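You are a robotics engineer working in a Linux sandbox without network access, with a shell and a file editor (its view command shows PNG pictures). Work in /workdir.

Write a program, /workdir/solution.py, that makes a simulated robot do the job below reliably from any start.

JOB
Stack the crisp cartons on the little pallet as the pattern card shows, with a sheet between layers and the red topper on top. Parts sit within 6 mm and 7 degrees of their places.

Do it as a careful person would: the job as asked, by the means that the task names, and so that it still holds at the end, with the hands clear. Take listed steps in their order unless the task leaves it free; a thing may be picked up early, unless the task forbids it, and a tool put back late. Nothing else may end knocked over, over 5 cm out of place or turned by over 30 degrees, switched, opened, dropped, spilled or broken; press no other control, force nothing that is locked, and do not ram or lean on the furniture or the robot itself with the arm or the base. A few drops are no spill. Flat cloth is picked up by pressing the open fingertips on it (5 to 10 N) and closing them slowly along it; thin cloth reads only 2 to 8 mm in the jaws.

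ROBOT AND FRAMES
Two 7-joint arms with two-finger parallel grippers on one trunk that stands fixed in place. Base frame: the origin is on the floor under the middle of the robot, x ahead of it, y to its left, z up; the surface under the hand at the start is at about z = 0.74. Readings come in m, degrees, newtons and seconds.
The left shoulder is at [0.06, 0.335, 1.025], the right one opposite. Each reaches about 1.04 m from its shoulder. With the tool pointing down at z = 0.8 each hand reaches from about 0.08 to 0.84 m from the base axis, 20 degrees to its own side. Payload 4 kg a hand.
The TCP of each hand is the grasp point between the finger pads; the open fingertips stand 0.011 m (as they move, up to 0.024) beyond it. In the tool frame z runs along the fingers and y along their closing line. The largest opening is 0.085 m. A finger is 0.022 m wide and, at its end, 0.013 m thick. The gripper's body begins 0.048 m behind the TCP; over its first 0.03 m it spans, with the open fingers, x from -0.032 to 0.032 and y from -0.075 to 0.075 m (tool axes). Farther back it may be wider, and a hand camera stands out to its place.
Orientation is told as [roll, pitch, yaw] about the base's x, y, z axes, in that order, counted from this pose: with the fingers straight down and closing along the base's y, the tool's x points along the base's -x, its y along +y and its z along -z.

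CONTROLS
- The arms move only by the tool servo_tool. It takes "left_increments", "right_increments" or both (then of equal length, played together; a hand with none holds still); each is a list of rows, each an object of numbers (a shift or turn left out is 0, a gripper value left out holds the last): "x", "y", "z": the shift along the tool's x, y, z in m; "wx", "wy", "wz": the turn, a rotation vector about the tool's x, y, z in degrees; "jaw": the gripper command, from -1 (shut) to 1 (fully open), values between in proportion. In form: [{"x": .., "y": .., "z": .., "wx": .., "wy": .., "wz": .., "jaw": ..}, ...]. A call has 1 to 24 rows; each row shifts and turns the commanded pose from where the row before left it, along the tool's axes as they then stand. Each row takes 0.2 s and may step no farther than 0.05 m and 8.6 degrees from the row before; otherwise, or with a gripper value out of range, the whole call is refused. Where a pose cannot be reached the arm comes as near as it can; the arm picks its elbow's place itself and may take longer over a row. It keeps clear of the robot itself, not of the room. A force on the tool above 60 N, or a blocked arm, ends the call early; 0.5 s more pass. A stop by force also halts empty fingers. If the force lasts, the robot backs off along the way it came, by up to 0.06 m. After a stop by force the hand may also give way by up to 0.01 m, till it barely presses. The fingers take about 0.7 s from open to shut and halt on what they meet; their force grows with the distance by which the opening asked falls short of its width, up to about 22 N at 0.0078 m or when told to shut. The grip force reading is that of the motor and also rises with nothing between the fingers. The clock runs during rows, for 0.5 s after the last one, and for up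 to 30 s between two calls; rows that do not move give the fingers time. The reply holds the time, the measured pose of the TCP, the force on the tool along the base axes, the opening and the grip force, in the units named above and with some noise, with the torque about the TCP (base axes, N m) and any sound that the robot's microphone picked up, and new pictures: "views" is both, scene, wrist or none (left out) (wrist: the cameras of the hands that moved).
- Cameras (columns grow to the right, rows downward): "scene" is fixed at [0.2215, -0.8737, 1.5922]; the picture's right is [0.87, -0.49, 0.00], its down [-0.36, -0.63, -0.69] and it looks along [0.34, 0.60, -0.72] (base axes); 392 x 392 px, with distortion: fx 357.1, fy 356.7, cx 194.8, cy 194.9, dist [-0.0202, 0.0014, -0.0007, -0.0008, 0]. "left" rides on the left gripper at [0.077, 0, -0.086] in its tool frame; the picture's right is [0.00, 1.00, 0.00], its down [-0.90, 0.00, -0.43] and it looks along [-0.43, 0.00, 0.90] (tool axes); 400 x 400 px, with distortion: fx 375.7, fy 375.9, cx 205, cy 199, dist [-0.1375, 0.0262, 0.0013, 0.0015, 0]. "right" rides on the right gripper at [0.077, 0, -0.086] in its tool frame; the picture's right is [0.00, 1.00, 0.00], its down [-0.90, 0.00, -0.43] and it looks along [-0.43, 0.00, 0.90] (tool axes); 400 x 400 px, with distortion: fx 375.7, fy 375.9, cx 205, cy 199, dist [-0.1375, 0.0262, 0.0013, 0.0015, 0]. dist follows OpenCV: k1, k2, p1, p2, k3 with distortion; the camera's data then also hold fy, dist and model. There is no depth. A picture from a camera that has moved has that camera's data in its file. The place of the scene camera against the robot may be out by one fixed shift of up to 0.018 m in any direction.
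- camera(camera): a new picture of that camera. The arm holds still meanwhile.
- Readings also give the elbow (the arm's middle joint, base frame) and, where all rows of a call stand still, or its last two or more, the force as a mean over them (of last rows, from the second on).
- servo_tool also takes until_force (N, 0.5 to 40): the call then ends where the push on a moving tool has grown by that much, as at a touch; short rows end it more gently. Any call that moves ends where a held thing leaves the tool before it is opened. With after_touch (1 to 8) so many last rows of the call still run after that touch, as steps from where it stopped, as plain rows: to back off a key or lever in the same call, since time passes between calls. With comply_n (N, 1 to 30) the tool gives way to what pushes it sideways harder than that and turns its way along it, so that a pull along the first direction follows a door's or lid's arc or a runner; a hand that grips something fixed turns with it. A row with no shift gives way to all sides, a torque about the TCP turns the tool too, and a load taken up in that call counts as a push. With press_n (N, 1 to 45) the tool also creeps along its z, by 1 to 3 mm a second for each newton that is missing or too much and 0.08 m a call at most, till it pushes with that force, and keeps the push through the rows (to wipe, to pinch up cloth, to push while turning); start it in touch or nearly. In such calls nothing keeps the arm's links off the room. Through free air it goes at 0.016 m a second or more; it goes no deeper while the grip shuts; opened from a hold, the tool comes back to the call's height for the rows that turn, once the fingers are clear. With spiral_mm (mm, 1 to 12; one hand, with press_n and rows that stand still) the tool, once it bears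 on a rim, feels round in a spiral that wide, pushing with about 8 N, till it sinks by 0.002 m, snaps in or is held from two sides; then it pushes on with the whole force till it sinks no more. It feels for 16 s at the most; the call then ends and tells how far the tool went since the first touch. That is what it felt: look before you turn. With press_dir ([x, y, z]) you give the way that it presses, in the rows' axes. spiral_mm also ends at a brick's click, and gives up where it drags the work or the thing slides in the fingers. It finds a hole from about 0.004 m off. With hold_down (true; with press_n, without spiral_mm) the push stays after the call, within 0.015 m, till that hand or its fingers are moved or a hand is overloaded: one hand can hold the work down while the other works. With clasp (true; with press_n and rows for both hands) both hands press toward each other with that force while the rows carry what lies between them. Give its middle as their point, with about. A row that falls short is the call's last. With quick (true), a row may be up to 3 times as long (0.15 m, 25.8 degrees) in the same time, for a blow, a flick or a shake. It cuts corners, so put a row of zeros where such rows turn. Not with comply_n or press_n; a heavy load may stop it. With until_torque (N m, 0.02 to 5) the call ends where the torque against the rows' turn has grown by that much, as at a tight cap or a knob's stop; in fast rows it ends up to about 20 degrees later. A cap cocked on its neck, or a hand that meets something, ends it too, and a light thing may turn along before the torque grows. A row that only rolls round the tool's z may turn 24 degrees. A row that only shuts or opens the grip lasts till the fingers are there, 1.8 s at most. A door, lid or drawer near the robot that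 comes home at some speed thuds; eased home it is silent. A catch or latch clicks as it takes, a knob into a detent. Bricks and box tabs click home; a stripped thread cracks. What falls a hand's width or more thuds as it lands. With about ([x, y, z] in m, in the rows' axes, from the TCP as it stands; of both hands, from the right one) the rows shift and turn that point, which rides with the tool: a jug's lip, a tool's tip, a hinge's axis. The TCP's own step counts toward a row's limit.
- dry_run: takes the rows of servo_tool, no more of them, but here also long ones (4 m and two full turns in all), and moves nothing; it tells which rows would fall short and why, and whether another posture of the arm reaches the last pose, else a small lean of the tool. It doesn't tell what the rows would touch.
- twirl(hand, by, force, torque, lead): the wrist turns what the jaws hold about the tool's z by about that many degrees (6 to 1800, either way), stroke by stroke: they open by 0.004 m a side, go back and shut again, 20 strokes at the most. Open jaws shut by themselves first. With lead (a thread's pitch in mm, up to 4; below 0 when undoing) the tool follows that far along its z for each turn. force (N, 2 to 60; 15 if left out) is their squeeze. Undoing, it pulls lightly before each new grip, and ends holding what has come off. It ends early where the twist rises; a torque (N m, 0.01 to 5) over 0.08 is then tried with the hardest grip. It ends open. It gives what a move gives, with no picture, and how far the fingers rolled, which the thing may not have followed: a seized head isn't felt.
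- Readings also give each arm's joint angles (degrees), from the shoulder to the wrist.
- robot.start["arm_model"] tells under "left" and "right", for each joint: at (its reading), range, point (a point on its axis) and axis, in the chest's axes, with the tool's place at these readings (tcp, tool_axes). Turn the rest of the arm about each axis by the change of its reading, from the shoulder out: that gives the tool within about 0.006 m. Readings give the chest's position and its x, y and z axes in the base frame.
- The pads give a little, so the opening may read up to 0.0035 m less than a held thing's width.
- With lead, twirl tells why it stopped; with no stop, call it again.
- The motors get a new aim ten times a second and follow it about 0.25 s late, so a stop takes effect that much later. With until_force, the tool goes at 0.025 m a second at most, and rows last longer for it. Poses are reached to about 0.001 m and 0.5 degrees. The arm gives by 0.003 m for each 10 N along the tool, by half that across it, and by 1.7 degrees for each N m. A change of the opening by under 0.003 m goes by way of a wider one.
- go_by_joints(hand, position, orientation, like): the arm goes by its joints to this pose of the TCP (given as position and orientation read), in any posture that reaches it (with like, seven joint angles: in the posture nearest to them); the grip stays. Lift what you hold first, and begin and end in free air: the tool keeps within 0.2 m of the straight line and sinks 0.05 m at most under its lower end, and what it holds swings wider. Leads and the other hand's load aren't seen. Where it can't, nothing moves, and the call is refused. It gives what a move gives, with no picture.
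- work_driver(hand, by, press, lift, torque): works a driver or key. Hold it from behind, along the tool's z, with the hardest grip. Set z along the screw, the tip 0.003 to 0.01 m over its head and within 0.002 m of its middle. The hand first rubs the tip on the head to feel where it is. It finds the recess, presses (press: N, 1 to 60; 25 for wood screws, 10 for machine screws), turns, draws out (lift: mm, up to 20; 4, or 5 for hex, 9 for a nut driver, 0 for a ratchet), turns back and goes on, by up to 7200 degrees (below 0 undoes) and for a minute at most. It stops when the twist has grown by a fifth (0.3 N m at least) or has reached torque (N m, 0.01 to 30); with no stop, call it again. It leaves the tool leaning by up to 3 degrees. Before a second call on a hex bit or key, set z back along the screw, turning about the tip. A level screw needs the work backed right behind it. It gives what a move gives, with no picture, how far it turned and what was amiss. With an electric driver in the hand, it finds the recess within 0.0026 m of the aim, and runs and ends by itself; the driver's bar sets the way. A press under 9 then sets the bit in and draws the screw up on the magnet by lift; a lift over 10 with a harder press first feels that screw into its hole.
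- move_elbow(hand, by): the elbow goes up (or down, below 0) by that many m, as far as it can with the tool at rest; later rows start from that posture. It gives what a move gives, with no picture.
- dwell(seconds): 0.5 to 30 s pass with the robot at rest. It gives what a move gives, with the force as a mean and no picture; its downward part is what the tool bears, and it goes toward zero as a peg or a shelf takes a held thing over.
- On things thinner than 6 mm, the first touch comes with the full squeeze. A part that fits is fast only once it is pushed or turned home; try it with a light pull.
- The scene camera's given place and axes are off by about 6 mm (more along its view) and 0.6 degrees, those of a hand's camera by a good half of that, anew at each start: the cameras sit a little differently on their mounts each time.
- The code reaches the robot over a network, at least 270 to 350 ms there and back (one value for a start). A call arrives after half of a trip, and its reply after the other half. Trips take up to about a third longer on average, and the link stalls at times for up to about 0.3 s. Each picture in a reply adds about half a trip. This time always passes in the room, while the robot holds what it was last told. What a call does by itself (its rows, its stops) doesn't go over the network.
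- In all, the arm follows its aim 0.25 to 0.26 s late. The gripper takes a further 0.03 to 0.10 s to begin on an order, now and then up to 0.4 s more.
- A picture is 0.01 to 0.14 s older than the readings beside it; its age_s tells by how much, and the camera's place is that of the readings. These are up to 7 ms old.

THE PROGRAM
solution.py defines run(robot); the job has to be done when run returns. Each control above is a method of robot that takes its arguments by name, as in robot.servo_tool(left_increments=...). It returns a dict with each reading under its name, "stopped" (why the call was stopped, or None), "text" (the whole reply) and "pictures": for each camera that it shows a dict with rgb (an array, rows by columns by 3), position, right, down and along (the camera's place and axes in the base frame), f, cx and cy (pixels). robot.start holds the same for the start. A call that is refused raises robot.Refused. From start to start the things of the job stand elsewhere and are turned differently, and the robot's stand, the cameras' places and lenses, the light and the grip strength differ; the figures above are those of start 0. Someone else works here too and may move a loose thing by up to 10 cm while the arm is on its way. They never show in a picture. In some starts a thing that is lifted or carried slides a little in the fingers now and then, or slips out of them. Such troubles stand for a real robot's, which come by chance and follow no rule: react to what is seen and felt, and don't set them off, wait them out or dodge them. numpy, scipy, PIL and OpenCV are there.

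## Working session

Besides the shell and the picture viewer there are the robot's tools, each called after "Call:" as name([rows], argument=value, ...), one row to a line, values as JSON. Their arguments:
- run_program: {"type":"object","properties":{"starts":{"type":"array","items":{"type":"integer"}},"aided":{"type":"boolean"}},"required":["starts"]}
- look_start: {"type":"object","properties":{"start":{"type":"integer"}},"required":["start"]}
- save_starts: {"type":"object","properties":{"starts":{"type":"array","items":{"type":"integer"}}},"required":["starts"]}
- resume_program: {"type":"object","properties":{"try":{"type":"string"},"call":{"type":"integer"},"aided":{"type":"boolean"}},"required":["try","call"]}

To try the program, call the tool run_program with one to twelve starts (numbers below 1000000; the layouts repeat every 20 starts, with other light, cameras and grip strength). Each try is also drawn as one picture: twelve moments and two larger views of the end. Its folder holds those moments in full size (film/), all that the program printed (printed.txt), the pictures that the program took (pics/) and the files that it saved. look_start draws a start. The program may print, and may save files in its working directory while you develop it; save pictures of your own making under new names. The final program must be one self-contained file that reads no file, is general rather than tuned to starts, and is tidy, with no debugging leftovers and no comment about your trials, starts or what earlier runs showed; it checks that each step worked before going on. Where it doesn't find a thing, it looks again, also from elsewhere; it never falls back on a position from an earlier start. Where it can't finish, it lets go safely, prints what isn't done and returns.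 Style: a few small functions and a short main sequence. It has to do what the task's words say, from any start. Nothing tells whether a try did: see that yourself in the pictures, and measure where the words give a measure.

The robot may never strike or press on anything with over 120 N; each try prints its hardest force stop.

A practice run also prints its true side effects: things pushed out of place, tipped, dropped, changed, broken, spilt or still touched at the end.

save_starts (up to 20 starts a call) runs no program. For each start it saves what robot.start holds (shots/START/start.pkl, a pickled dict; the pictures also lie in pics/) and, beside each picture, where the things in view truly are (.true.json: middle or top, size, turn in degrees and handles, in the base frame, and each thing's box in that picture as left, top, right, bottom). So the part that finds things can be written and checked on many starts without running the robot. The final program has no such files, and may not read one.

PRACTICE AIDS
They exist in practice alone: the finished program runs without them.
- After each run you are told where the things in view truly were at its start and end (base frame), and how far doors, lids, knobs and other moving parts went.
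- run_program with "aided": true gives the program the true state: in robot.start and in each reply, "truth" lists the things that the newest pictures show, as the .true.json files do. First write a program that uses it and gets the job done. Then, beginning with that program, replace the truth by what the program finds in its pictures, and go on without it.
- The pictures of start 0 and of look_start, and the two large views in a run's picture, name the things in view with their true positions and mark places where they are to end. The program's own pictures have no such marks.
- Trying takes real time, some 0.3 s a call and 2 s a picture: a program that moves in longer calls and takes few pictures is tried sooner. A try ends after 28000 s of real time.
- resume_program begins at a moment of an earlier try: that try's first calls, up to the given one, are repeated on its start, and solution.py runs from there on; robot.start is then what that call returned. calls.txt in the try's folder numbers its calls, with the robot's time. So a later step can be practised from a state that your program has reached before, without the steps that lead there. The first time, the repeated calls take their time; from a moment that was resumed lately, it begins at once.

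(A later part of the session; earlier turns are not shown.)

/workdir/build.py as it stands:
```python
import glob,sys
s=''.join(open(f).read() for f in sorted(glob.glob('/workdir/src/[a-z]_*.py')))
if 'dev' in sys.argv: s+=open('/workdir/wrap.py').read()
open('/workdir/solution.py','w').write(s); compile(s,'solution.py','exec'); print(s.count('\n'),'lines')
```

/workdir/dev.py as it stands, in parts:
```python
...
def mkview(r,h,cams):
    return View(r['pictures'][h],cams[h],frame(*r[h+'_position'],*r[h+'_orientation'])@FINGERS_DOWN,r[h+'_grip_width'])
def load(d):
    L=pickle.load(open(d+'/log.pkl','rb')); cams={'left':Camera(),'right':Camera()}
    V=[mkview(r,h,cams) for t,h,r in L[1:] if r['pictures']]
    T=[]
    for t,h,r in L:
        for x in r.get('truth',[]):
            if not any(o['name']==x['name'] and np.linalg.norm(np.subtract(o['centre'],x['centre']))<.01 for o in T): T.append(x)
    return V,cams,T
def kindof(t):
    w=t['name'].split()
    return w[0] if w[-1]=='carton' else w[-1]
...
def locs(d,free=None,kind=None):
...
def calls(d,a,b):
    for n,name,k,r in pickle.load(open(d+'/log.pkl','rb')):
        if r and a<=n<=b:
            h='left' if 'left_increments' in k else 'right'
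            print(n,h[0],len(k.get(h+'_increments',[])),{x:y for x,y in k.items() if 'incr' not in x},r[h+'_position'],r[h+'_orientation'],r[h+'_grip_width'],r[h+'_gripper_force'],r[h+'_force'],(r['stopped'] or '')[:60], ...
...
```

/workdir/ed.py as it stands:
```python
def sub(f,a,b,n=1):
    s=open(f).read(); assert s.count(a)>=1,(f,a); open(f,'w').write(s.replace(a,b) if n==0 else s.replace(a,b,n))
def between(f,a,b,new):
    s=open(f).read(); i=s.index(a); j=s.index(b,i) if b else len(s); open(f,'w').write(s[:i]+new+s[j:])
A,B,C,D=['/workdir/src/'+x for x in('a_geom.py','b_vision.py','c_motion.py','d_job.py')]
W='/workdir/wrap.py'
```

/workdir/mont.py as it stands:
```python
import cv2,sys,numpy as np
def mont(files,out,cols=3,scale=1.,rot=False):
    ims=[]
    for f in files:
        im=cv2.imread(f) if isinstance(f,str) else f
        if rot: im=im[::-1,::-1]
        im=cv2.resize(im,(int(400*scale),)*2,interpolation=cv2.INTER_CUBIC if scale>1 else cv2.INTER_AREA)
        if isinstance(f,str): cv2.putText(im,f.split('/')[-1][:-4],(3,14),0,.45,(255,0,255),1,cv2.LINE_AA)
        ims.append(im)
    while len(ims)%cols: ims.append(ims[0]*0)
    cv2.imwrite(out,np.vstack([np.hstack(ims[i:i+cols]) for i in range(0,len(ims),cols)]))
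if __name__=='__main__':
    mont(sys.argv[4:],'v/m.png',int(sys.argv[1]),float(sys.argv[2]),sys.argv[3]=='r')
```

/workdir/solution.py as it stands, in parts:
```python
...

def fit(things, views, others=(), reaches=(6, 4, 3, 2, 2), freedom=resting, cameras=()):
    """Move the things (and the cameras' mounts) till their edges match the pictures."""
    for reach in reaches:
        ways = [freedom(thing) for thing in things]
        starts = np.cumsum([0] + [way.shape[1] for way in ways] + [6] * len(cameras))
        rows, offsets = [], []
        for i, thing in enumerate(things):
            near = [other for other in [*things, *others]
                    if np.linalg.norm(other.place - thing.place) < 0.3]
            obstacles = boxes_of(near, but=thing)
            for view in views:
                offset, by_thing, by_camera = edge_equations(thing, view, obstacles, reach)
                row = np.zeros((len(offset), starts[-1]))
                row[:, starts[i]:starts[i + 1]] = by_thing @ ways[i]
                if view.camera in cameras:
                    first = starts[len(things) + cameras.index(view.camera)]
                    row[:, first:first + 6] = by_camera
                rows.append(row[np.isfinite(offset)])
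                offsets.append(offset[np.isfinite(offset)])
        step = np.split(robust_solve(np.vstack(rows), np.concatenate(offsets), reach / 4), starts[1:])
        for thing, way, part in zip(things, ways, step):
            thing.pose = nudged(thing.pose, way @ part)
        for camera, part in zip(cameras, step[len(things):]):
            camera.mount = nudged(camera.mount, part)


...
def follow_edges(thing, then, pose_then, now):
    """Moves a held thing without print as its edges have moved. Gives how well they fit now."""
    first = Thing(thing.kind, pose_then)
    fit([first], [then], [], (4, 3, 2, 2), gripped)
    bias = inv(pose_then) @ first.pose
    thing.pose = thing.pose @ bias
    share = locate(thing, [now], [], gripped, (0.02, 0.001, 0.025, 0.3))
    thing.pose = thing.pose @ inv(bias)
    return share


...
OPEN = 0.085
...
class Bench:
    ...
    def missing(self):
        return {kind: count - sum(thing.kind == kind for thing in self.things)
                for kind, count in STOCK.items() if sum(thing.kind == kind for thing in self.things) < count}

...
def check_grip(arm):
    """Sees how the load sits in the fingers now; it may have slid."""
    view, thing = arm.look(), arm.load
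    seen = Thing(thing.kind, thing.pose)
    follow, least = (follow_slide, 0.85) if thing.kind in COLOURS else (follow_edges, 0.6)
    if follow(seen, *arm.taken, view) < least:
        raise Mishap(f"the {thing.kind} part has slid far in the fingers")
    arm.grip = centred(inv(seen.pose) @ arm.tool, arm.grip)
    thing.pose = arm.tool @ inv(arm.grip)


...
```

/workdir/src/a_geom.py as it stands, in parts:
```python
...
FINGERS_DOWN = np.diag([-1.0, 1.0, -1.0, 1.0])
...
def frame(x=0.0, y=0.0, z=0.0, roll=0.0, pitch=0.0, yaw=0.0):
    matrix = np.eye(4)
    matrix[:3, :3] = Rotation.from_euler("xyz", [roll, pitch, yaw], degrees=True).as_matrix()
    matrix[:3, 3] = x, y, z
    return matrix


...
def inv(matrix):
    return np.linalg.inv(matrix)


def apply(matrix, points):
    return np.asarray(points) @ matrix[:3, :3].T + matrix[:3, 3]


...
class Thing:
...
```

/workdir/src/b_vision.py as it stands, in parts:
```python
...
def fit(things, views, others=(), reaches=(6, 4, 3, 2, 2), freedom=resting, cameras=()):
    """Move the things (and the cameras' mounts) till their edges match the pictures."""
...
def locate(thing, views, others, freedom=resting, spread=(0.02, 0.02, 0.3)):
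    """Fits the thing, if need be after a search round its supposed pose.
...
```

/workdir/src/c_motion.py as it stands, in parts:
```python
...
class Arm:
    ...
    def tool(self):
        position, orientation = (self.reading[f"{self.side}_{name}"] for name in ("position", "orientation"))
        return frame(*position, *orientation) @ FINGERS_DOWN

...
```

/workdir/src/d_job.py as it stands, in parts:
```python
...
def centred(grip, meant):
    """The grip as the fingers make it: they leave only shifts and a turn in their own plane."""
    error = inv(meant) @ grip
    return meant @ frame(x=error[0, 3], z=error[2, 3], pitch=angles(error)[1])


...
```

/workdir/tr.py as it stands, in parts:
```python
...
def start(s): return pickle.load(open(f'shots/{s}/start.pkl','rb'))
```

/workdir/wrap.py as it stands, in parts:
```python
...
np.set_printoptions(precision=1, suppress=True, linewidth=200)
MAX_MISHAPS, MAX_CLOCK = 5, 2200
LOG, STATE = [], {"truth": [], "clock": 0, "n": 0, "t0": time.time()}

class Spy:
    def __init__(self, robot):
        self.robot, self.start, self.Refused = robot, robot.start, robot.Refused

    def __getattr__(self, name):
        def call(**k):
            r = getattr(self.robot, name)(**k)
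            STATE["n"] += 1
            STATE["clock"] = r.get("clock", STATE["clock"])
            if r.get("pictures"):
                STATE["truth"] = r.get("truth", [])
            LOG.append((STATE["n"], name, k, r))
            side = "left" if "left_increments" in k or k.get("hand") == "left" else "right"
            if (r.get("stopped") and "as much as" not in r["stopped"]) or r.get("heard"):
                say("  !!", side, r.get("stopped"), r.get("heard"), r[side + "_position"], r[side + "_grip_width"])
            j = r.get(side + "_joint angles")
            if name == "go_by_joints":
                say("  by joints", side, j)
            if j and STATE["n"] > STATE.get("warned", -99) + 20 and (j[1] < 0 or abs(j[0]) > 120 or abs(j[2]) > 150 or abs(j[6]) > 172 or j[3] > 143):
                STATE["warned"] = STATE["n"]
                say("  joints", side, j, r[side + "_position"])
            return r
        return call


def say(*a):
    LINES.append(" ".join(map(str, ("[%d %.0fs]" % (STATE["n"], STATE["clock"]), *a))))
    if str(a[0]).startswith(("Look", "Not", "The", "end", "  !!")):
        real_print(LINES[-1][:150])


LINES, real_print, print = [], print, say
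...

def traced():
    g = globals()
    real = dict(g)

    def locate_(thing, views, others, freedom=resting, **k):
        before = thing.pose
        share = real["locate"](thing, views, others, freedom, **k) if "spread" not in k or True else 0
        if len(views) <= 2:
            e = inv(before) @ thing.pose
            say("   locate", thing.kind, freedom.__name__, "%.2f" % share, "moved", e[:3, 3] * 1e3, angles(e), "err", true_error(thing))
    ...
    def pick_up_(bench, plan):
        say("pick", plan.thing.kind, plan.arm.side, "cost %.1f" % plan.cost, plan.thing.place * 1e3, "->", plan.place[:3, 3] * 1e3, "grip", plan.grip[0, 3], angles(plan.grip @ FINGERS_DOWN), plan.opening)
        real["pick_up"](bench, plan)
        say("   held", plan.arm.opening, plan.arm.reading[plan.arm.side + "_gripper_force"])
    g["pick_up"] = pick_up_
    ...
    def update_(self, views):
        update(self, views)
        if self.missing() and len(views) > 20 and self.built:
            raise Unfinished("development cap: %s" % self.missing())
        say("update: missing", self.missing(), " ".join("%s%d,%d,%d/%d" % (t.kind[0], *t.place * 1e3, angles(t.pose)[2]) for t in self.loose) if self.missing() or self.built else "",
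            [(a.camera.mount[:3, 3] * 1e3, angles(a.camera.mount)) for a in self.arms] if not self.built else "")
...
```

View /workdir/v/m.png

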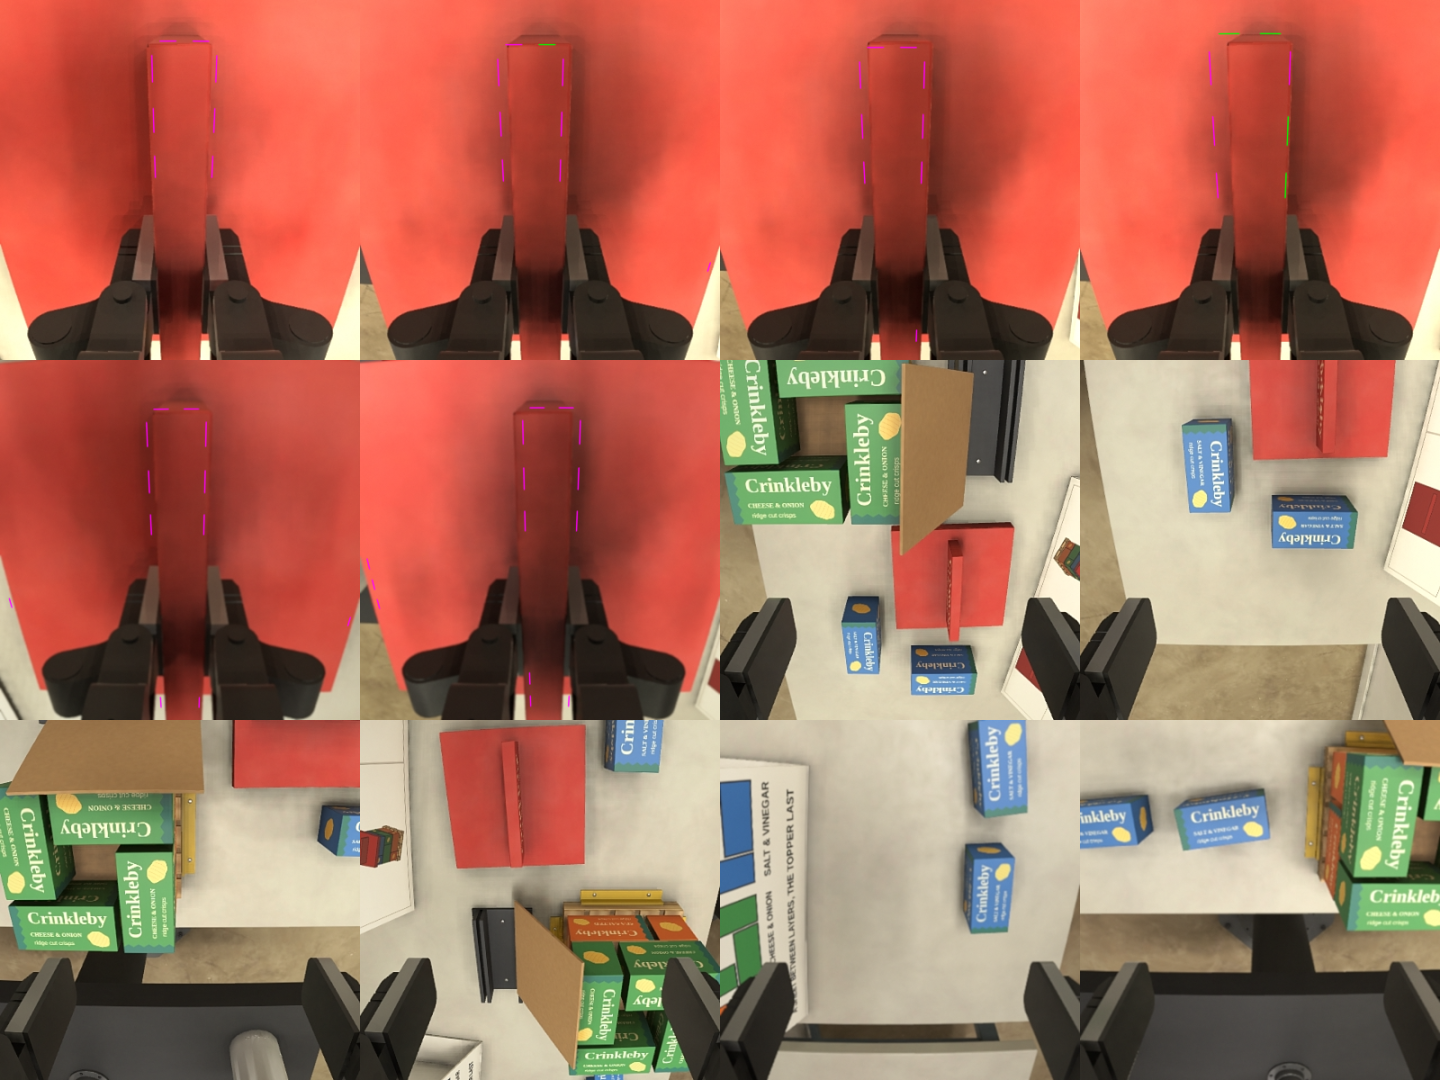

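```bash
cd /workdir && cat > t20.py <<'EOF'
from dev import *
np.set_printoptions(precision=1,suppress=True,linewidth=200)
# topper follow, variants
import itertools
S=[]
for d in sorted(glob.glob('runs/01[0123]*')):
    L=pickle.load(open(d+'/log.pkl','rb')); pics={n:r for n,name,k,r in L if r and r.get('pictures')}
    for n,k,V in locs(d,'resting','topper'):
        if len(V)!=1: continue
        h=V[0].side; seq=[]
        for m in sorted(x for x in pics if x>n):
            if h not in pics[m]['pictures'] or not .01<pics[m][h+'_grip_width']<.02: break
            seq.append(mkview(pics[m],h,{h:V[0].camera})); seq[-1].reply=pics[m]
        if len(seq)>1: S.append((d,k,seq))
def fe(thing, then, pose_then, now, reaches, spread):
    first = Thing(thing.kind, pose_then)
    locate(first, [then], [], gripped, (0.004, 0.003, 0.004, 0.03))
    bias = inv(pose_then) @ first.pose
    thing.pose = thing.pose @ bias
    fit([thing],[now],[],reaches,lambda t:np.eye(6)[:,[1]])
    share = locate(thing, [now], [], gripped, spread)
    thing.pose = thing.pose @ inv(bias)
    return share
for reaches,spread in [((),(0.02,0.003,0.025,0.3)),((8,5),(0.02,0.001,0.025,0.3)),((8,5),(0.02,0.002,0.025,0.3))]:
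    R=[]
    for d,k,seq in S:
        meant=frame(z=.062)@FINGERS_DOWN
        g=inv(k['after'])@seq[0].tool
        if g[0,0]>0: meant=frame(z=.062,yaw=180)@FINGERS_DOWN
        grip=centred(g,meant)
        for v in seq[1:]:
            th=Thing('topper',v.tool@inv(grip))
            al=fe(th,seq[0],seq[0].tool@inv(grip),v,reaches,spread)
            p=v.tool@inv(centred(inv(th.pose)@v.tool,grip))
            t=[t for t in v.reply['truth'] if kindof(t)=='topper'][0]
            e=(apply(p,(0,0,.0355))-t['centre'])*1e3
            R.append([al,np.linalg.norm(e)])
            if al<.8 or R[-1][1]>2.5: print('   ',d,round(al,2),e)
    R=np.array(R); print(reaches,spread,len(R),R.mean(0),R[:,0].min(),R[:,1].max())
EOF
python3 t20.py
cat > t21.py <<'EOF'
from dev import *
np.set_printoptions(precision=3,suppress=True,linewidth=200)
for d in sorted(glob.glob('runs/0[01]*')):
    try: txt=open(d+'/full.txt').read()
    except: continue
    if 'left the fingers' not in txt: continue
    L=[x for x in pickle.load(open(d+'/log.pkl','rb')) if x[3]]
    for line in txt.split('\n'):
        if 'left the fingers' in line:
            n=int(line[1:].split()[0]); print(d,line); calls(d,n-1,n)
            kind=line.split('the ')[1].split()[0]
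            seen=[]
            for m,name,k,r in L:
                if n<m<n+30:
                    for t in r.get('truth',[]):
                        if kindof(t)==kind and t not in seen: seen.append(t)
            print('    ',[(t['centre'],t['yaw'],t['tilt']) for t in seen])
EOF
python3 t21.py
```

```text
    runs/012_start242 1.0 [0.2 2.9 1. ]
    runs/012_start242 0.91 [-0.2  3.5  0.1]
    runs/012_start242 0.59 [0.1 0.3 0.5]
    runs/013_start508 0.53 [-0.1 -4.8 11.8]
    runs/013_start508 0.8 [0.1 1.  4.9]
    runs/013_start508 0.7 [0.5 1.3 4.4]
    runs/013_start515 0.64 [ 0.4 -1.1 -0.5]
    runs/013_start530 0.67 [ 0.1 -0.8  0.9]
    runs/013_start552 1.0 [-0.6 -2.6 -0.1]
    runs/013_start584 1.0 [-0.   3.2  1.8]
    runs/013_start584 1.0 [0.3 2.4 1.7]
    runs/013_start584 1.0 [0.4 2.1 2.1]
() (0.02, 0.003, 0.025, 0.3) 61 [0.9 1.6] 0.5263157894736842 12.775200675294018
    runs/013_start552 1.0 [-0.6 -2.6 -0.1]
(8, 5) (0.02, 0.001, 0.025, 0.3) 61 [1.  1.1] 0.8 2.617354517944853
    runs/012_start242 0.88 [-0.2  4.8  0.9]
    runs/013_start530 0.9 [0.1 3.  0.9]
    runs/013_start552 1.0 [-0.6 -2.6 -0.1]
(8, 5) (0.02, 0.002, 0.025, 0.3) 61 [1.  1.2] 0.8 4.880896509444686
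runs/011_start221 [209 534s] Looking again: the green part left the fingers
208 l 2 {'views': 'wrist'} [0.526, 0.2026, 0.7969] [-0.1, 0.0, 81.0] 0.0487 12.7 [0.8, 0.0, 0.1]  
209 l 19 {} [0.4839, 0.0669, 0.9211] [0.1, 0.2, 83.9] 0.0448 0.0 [-2.3, -2.2, 1.2] stopped in row 11 (left hand): the held thing left the tool; thud
     [([0.275, 0.214, 0.773], -103.0, 0), ([0.425, -0.187, 0.874], -90.0, 0), ([0.344, -0.215, 0.874], 0.0, 0), ([0.522, 0.174, 0.773], -99.0, 0)]
runs/011_start372 [217 663s] Looking again: the sheet part left the fingers
216 r 2 {} [0.5154, -0.1773, 0.8975] [-0.1, 0.1, -89.9] 0.0027 27.6 [-0.4, -0.1, 0.3]  
217 r 6 {} [0.504, -0.1942, 1.0518] [0.4, 0.3, -89.7] 0.0002 26.5 [-0.6, 1.8, 1.5] stopped in row 6 (right hand): the held thing left the tool; 
     [([0.517, -0.18, 0.825], -90.0, 89), ([0.575, -0.14, 0.825], -90.0, 90)]
runs/011_start416 [394 922s] Looking again: the blue part left the fingers
393 l 2 {'views': 'wrist'} [0.4736, 0.2081, 0.7951] [0.0, 0.0, 81.5] 0.0492 9.6 [0.0, 1.1, 0.6]  
394 l 18 {} [0.4835, 0.0442, 1.058] [-0.1, 0.2, 134.6] 0.0449 0.2 [-0.5, 0.0, 0.7] stopped in row 13 (left hand): the held thing left the tool; thud
     [([0.445, 0.032, 0.773], -90.0, 0), ([0.389, -0.385, 0.773], -86.0, 0), ([0.484, 0.136, 0.773], -74.0, 0), ([0.526, -0.13, 0.943], 90.0, 0)]
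runs/012_start286 [149 356s] Looking again: the sheet part left the fingers
148 r 2 {'views': 'wrist'} [0.5646, -0.2299, 0.8978] [0.0, -0.2, -90.1] 0.0031 19.6 [0.1, -0.4, -1.0]  
149 r 6 {} [0.5518, -0.2463, 1.0674] [0.5, 0.0, -90.2] 0.0001 20.3 [-0.4, -0.9, 1.4] stopped in row 6 (right hand): the held thing left the tool; 
     [([0.563, -0.231, 0.825], -90.0, 92), ([0.625, -0.19, 0.825], -90.0, 90)]
runs/013_start513 [386 890s] Looking again: the sheet part left the fingers
385 r 2 {'views': 'wrist'} [0.6745, -0.0882, 0.8975] [0.0, -0.2, -89.8] 0.0026 20.4 [-0.5, -0.5, 0.4]  
386 r 7 {} [0.6002, -0.1505, 1.0902] [0.1, -0.1, -90.2] 0.0 20.1 [-0.1, 1.1, -0.2]  thud
     [([0.471, -0.11, 0.839], 180.0, 0), ([0.584, -0.136, 0.85], -91.0, 119)]
runs/013_start520 [419 924s] Looking again: the blue part left the fingers
418 r 2 {'views': 'wrist'} [0.4617, 0.0172, 0.7958] [-0.1, -0.2, -110.1] 0.0485 12.9 [0.0, -0.2, -0.7]  
419 r 18 {} [0.4605, 0.0167, 1.0019] [0.5, 0.8, -110.1] 0.045 0.0 [-1.2, -0.2, 4.8] stopped in row 7 (right hand): the held thing left the tool; 
     [([0.467, 0.031, 0.773], -110.0, 0), ([0.414, -0.187, 0.943], -90.0, 0), ([0.524, -0.132, 0.943], -90.0, 0), ([0.442, -0.105, 0.943], 0.0, 0)]
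```

```bash
cd /workdir && python3 - <<'EOF'
from ed import *
sub(B,'''    thing.pose = thing.pose @ bias
    share =''','''    thing.pose = thing.pose @ bias
    fit([thing], [now], [], (8, 5), sideways)
    share =''')
sub(B,'''    fit([first], [then], [], (4, 3, 2, 2), gripped)
''','''    locate(first, [then], [], gripped, (0.004, 0.003, 0.004, 0.03))
''')
sub(B,'''def fit(things''','''def sideways(thing):
    """The shift by which the fingers give way."""
    return np.eye(6)[:, [1]]


def fit(things''')
sub(D,"(follow_edges, 0.6)","(follow_edges, 0.7)")
sub(W,'''            r = getattr(self.robot, name)(**k)
''','''            key = next((x for x in k if x.endswith("_increments")), None)
            if STATE.get("drop") is not None and name == "servo_tool" and len(k[key]) > 2:
                rows = [dict(x) for x in k[key]]
                if STATE["drop"] < len(rows):
                    rows[STATE["drop"]]["jaw"] = min(1, 2 * (STATE["width"] + 0.022) / OPEN - 1)
                    k[key] = (rows + [{"x": 0}])[:min(24, STATE["drop"] + 3)]
                    say("  !! test drop in row", STATE["drop"])
                    STATE["drop"] = None
                else:
                    STATE["drop"] -= len(rows)
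            r = getattr(self.robot, name)(**k)
''')
sub(W,'''        say("   held", plan''','''        if chaos(plan):
            STATE["drop"] = int(RNG.integers(3, 8) if plan.thing.kind == "sheet" else RNG.integers(3, 15))
            STATE["width"] = plan.arm.opening
        say("   held", plan''')
sub(W,"class Spy:",'''CHAOS = None
RNG = None


def chaos(plan):
    STATE["drop"] = None
    if CHAOS is None:
        return False
    kind = plan.thing.kind
    count = STATE.setdefault("drops", [])
    if eval(CHAOS):
        count.append(kind)
        return True


class Spy:''')
sub(W,"    traced()\n","    global RNG, SEED\n    SEED = int(robot.start['pictures']['scene']['rgb'].sum())\n    RNG = np.random.default_rng(SEED)\n    traced()\n")
sub(W,"if self.missing() and len(views) > 20 and self.built:","if self.missing() and len(views) > VIEW_CAP and self.built:")
sub(W,"MAX_MISHAPS, MAX_CLOCK = 5, 2200","MAX_MISHAPS, MAX_CLOCK, VIEW_CAP = 5, 2200, 20")
open('build.py','w').write('''import glob,sys
s=''.join(open(f).read() for f in sorted(glob.glob('/workdir/src/[a-z]_*.py')))
if 'dev' in sys.argv: s+=open('/workdir/wrap.py').read()+''.join('\\n'+a for a in sys.argv[2:])+'\\n'
open('/workdir/solution.py','w').write(s); compile(s,'solution.py','exec'); print(s.count('\\n'),'lines')
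''')
EOF
python3 build.py dev 'CHAOS = "(kind == \"sheet\" and (SEED % 2 or plan.place[2, 3] > 0.88)) if SEED % 3 else kind in COLOURS and RNG.random() < 0.8"' 'MAX_MISHAPS = 7'; tail -3 solution.py
```

```text
1298 lines

CHAOS = "(kind == \"sheet\" and (SEED % 2 or plan.place[2, 3] > 0.88)) if SEED % 3 else kind in COLOURS and RNG.random() < 0.8"
MAX_MISHAPS = 7
```

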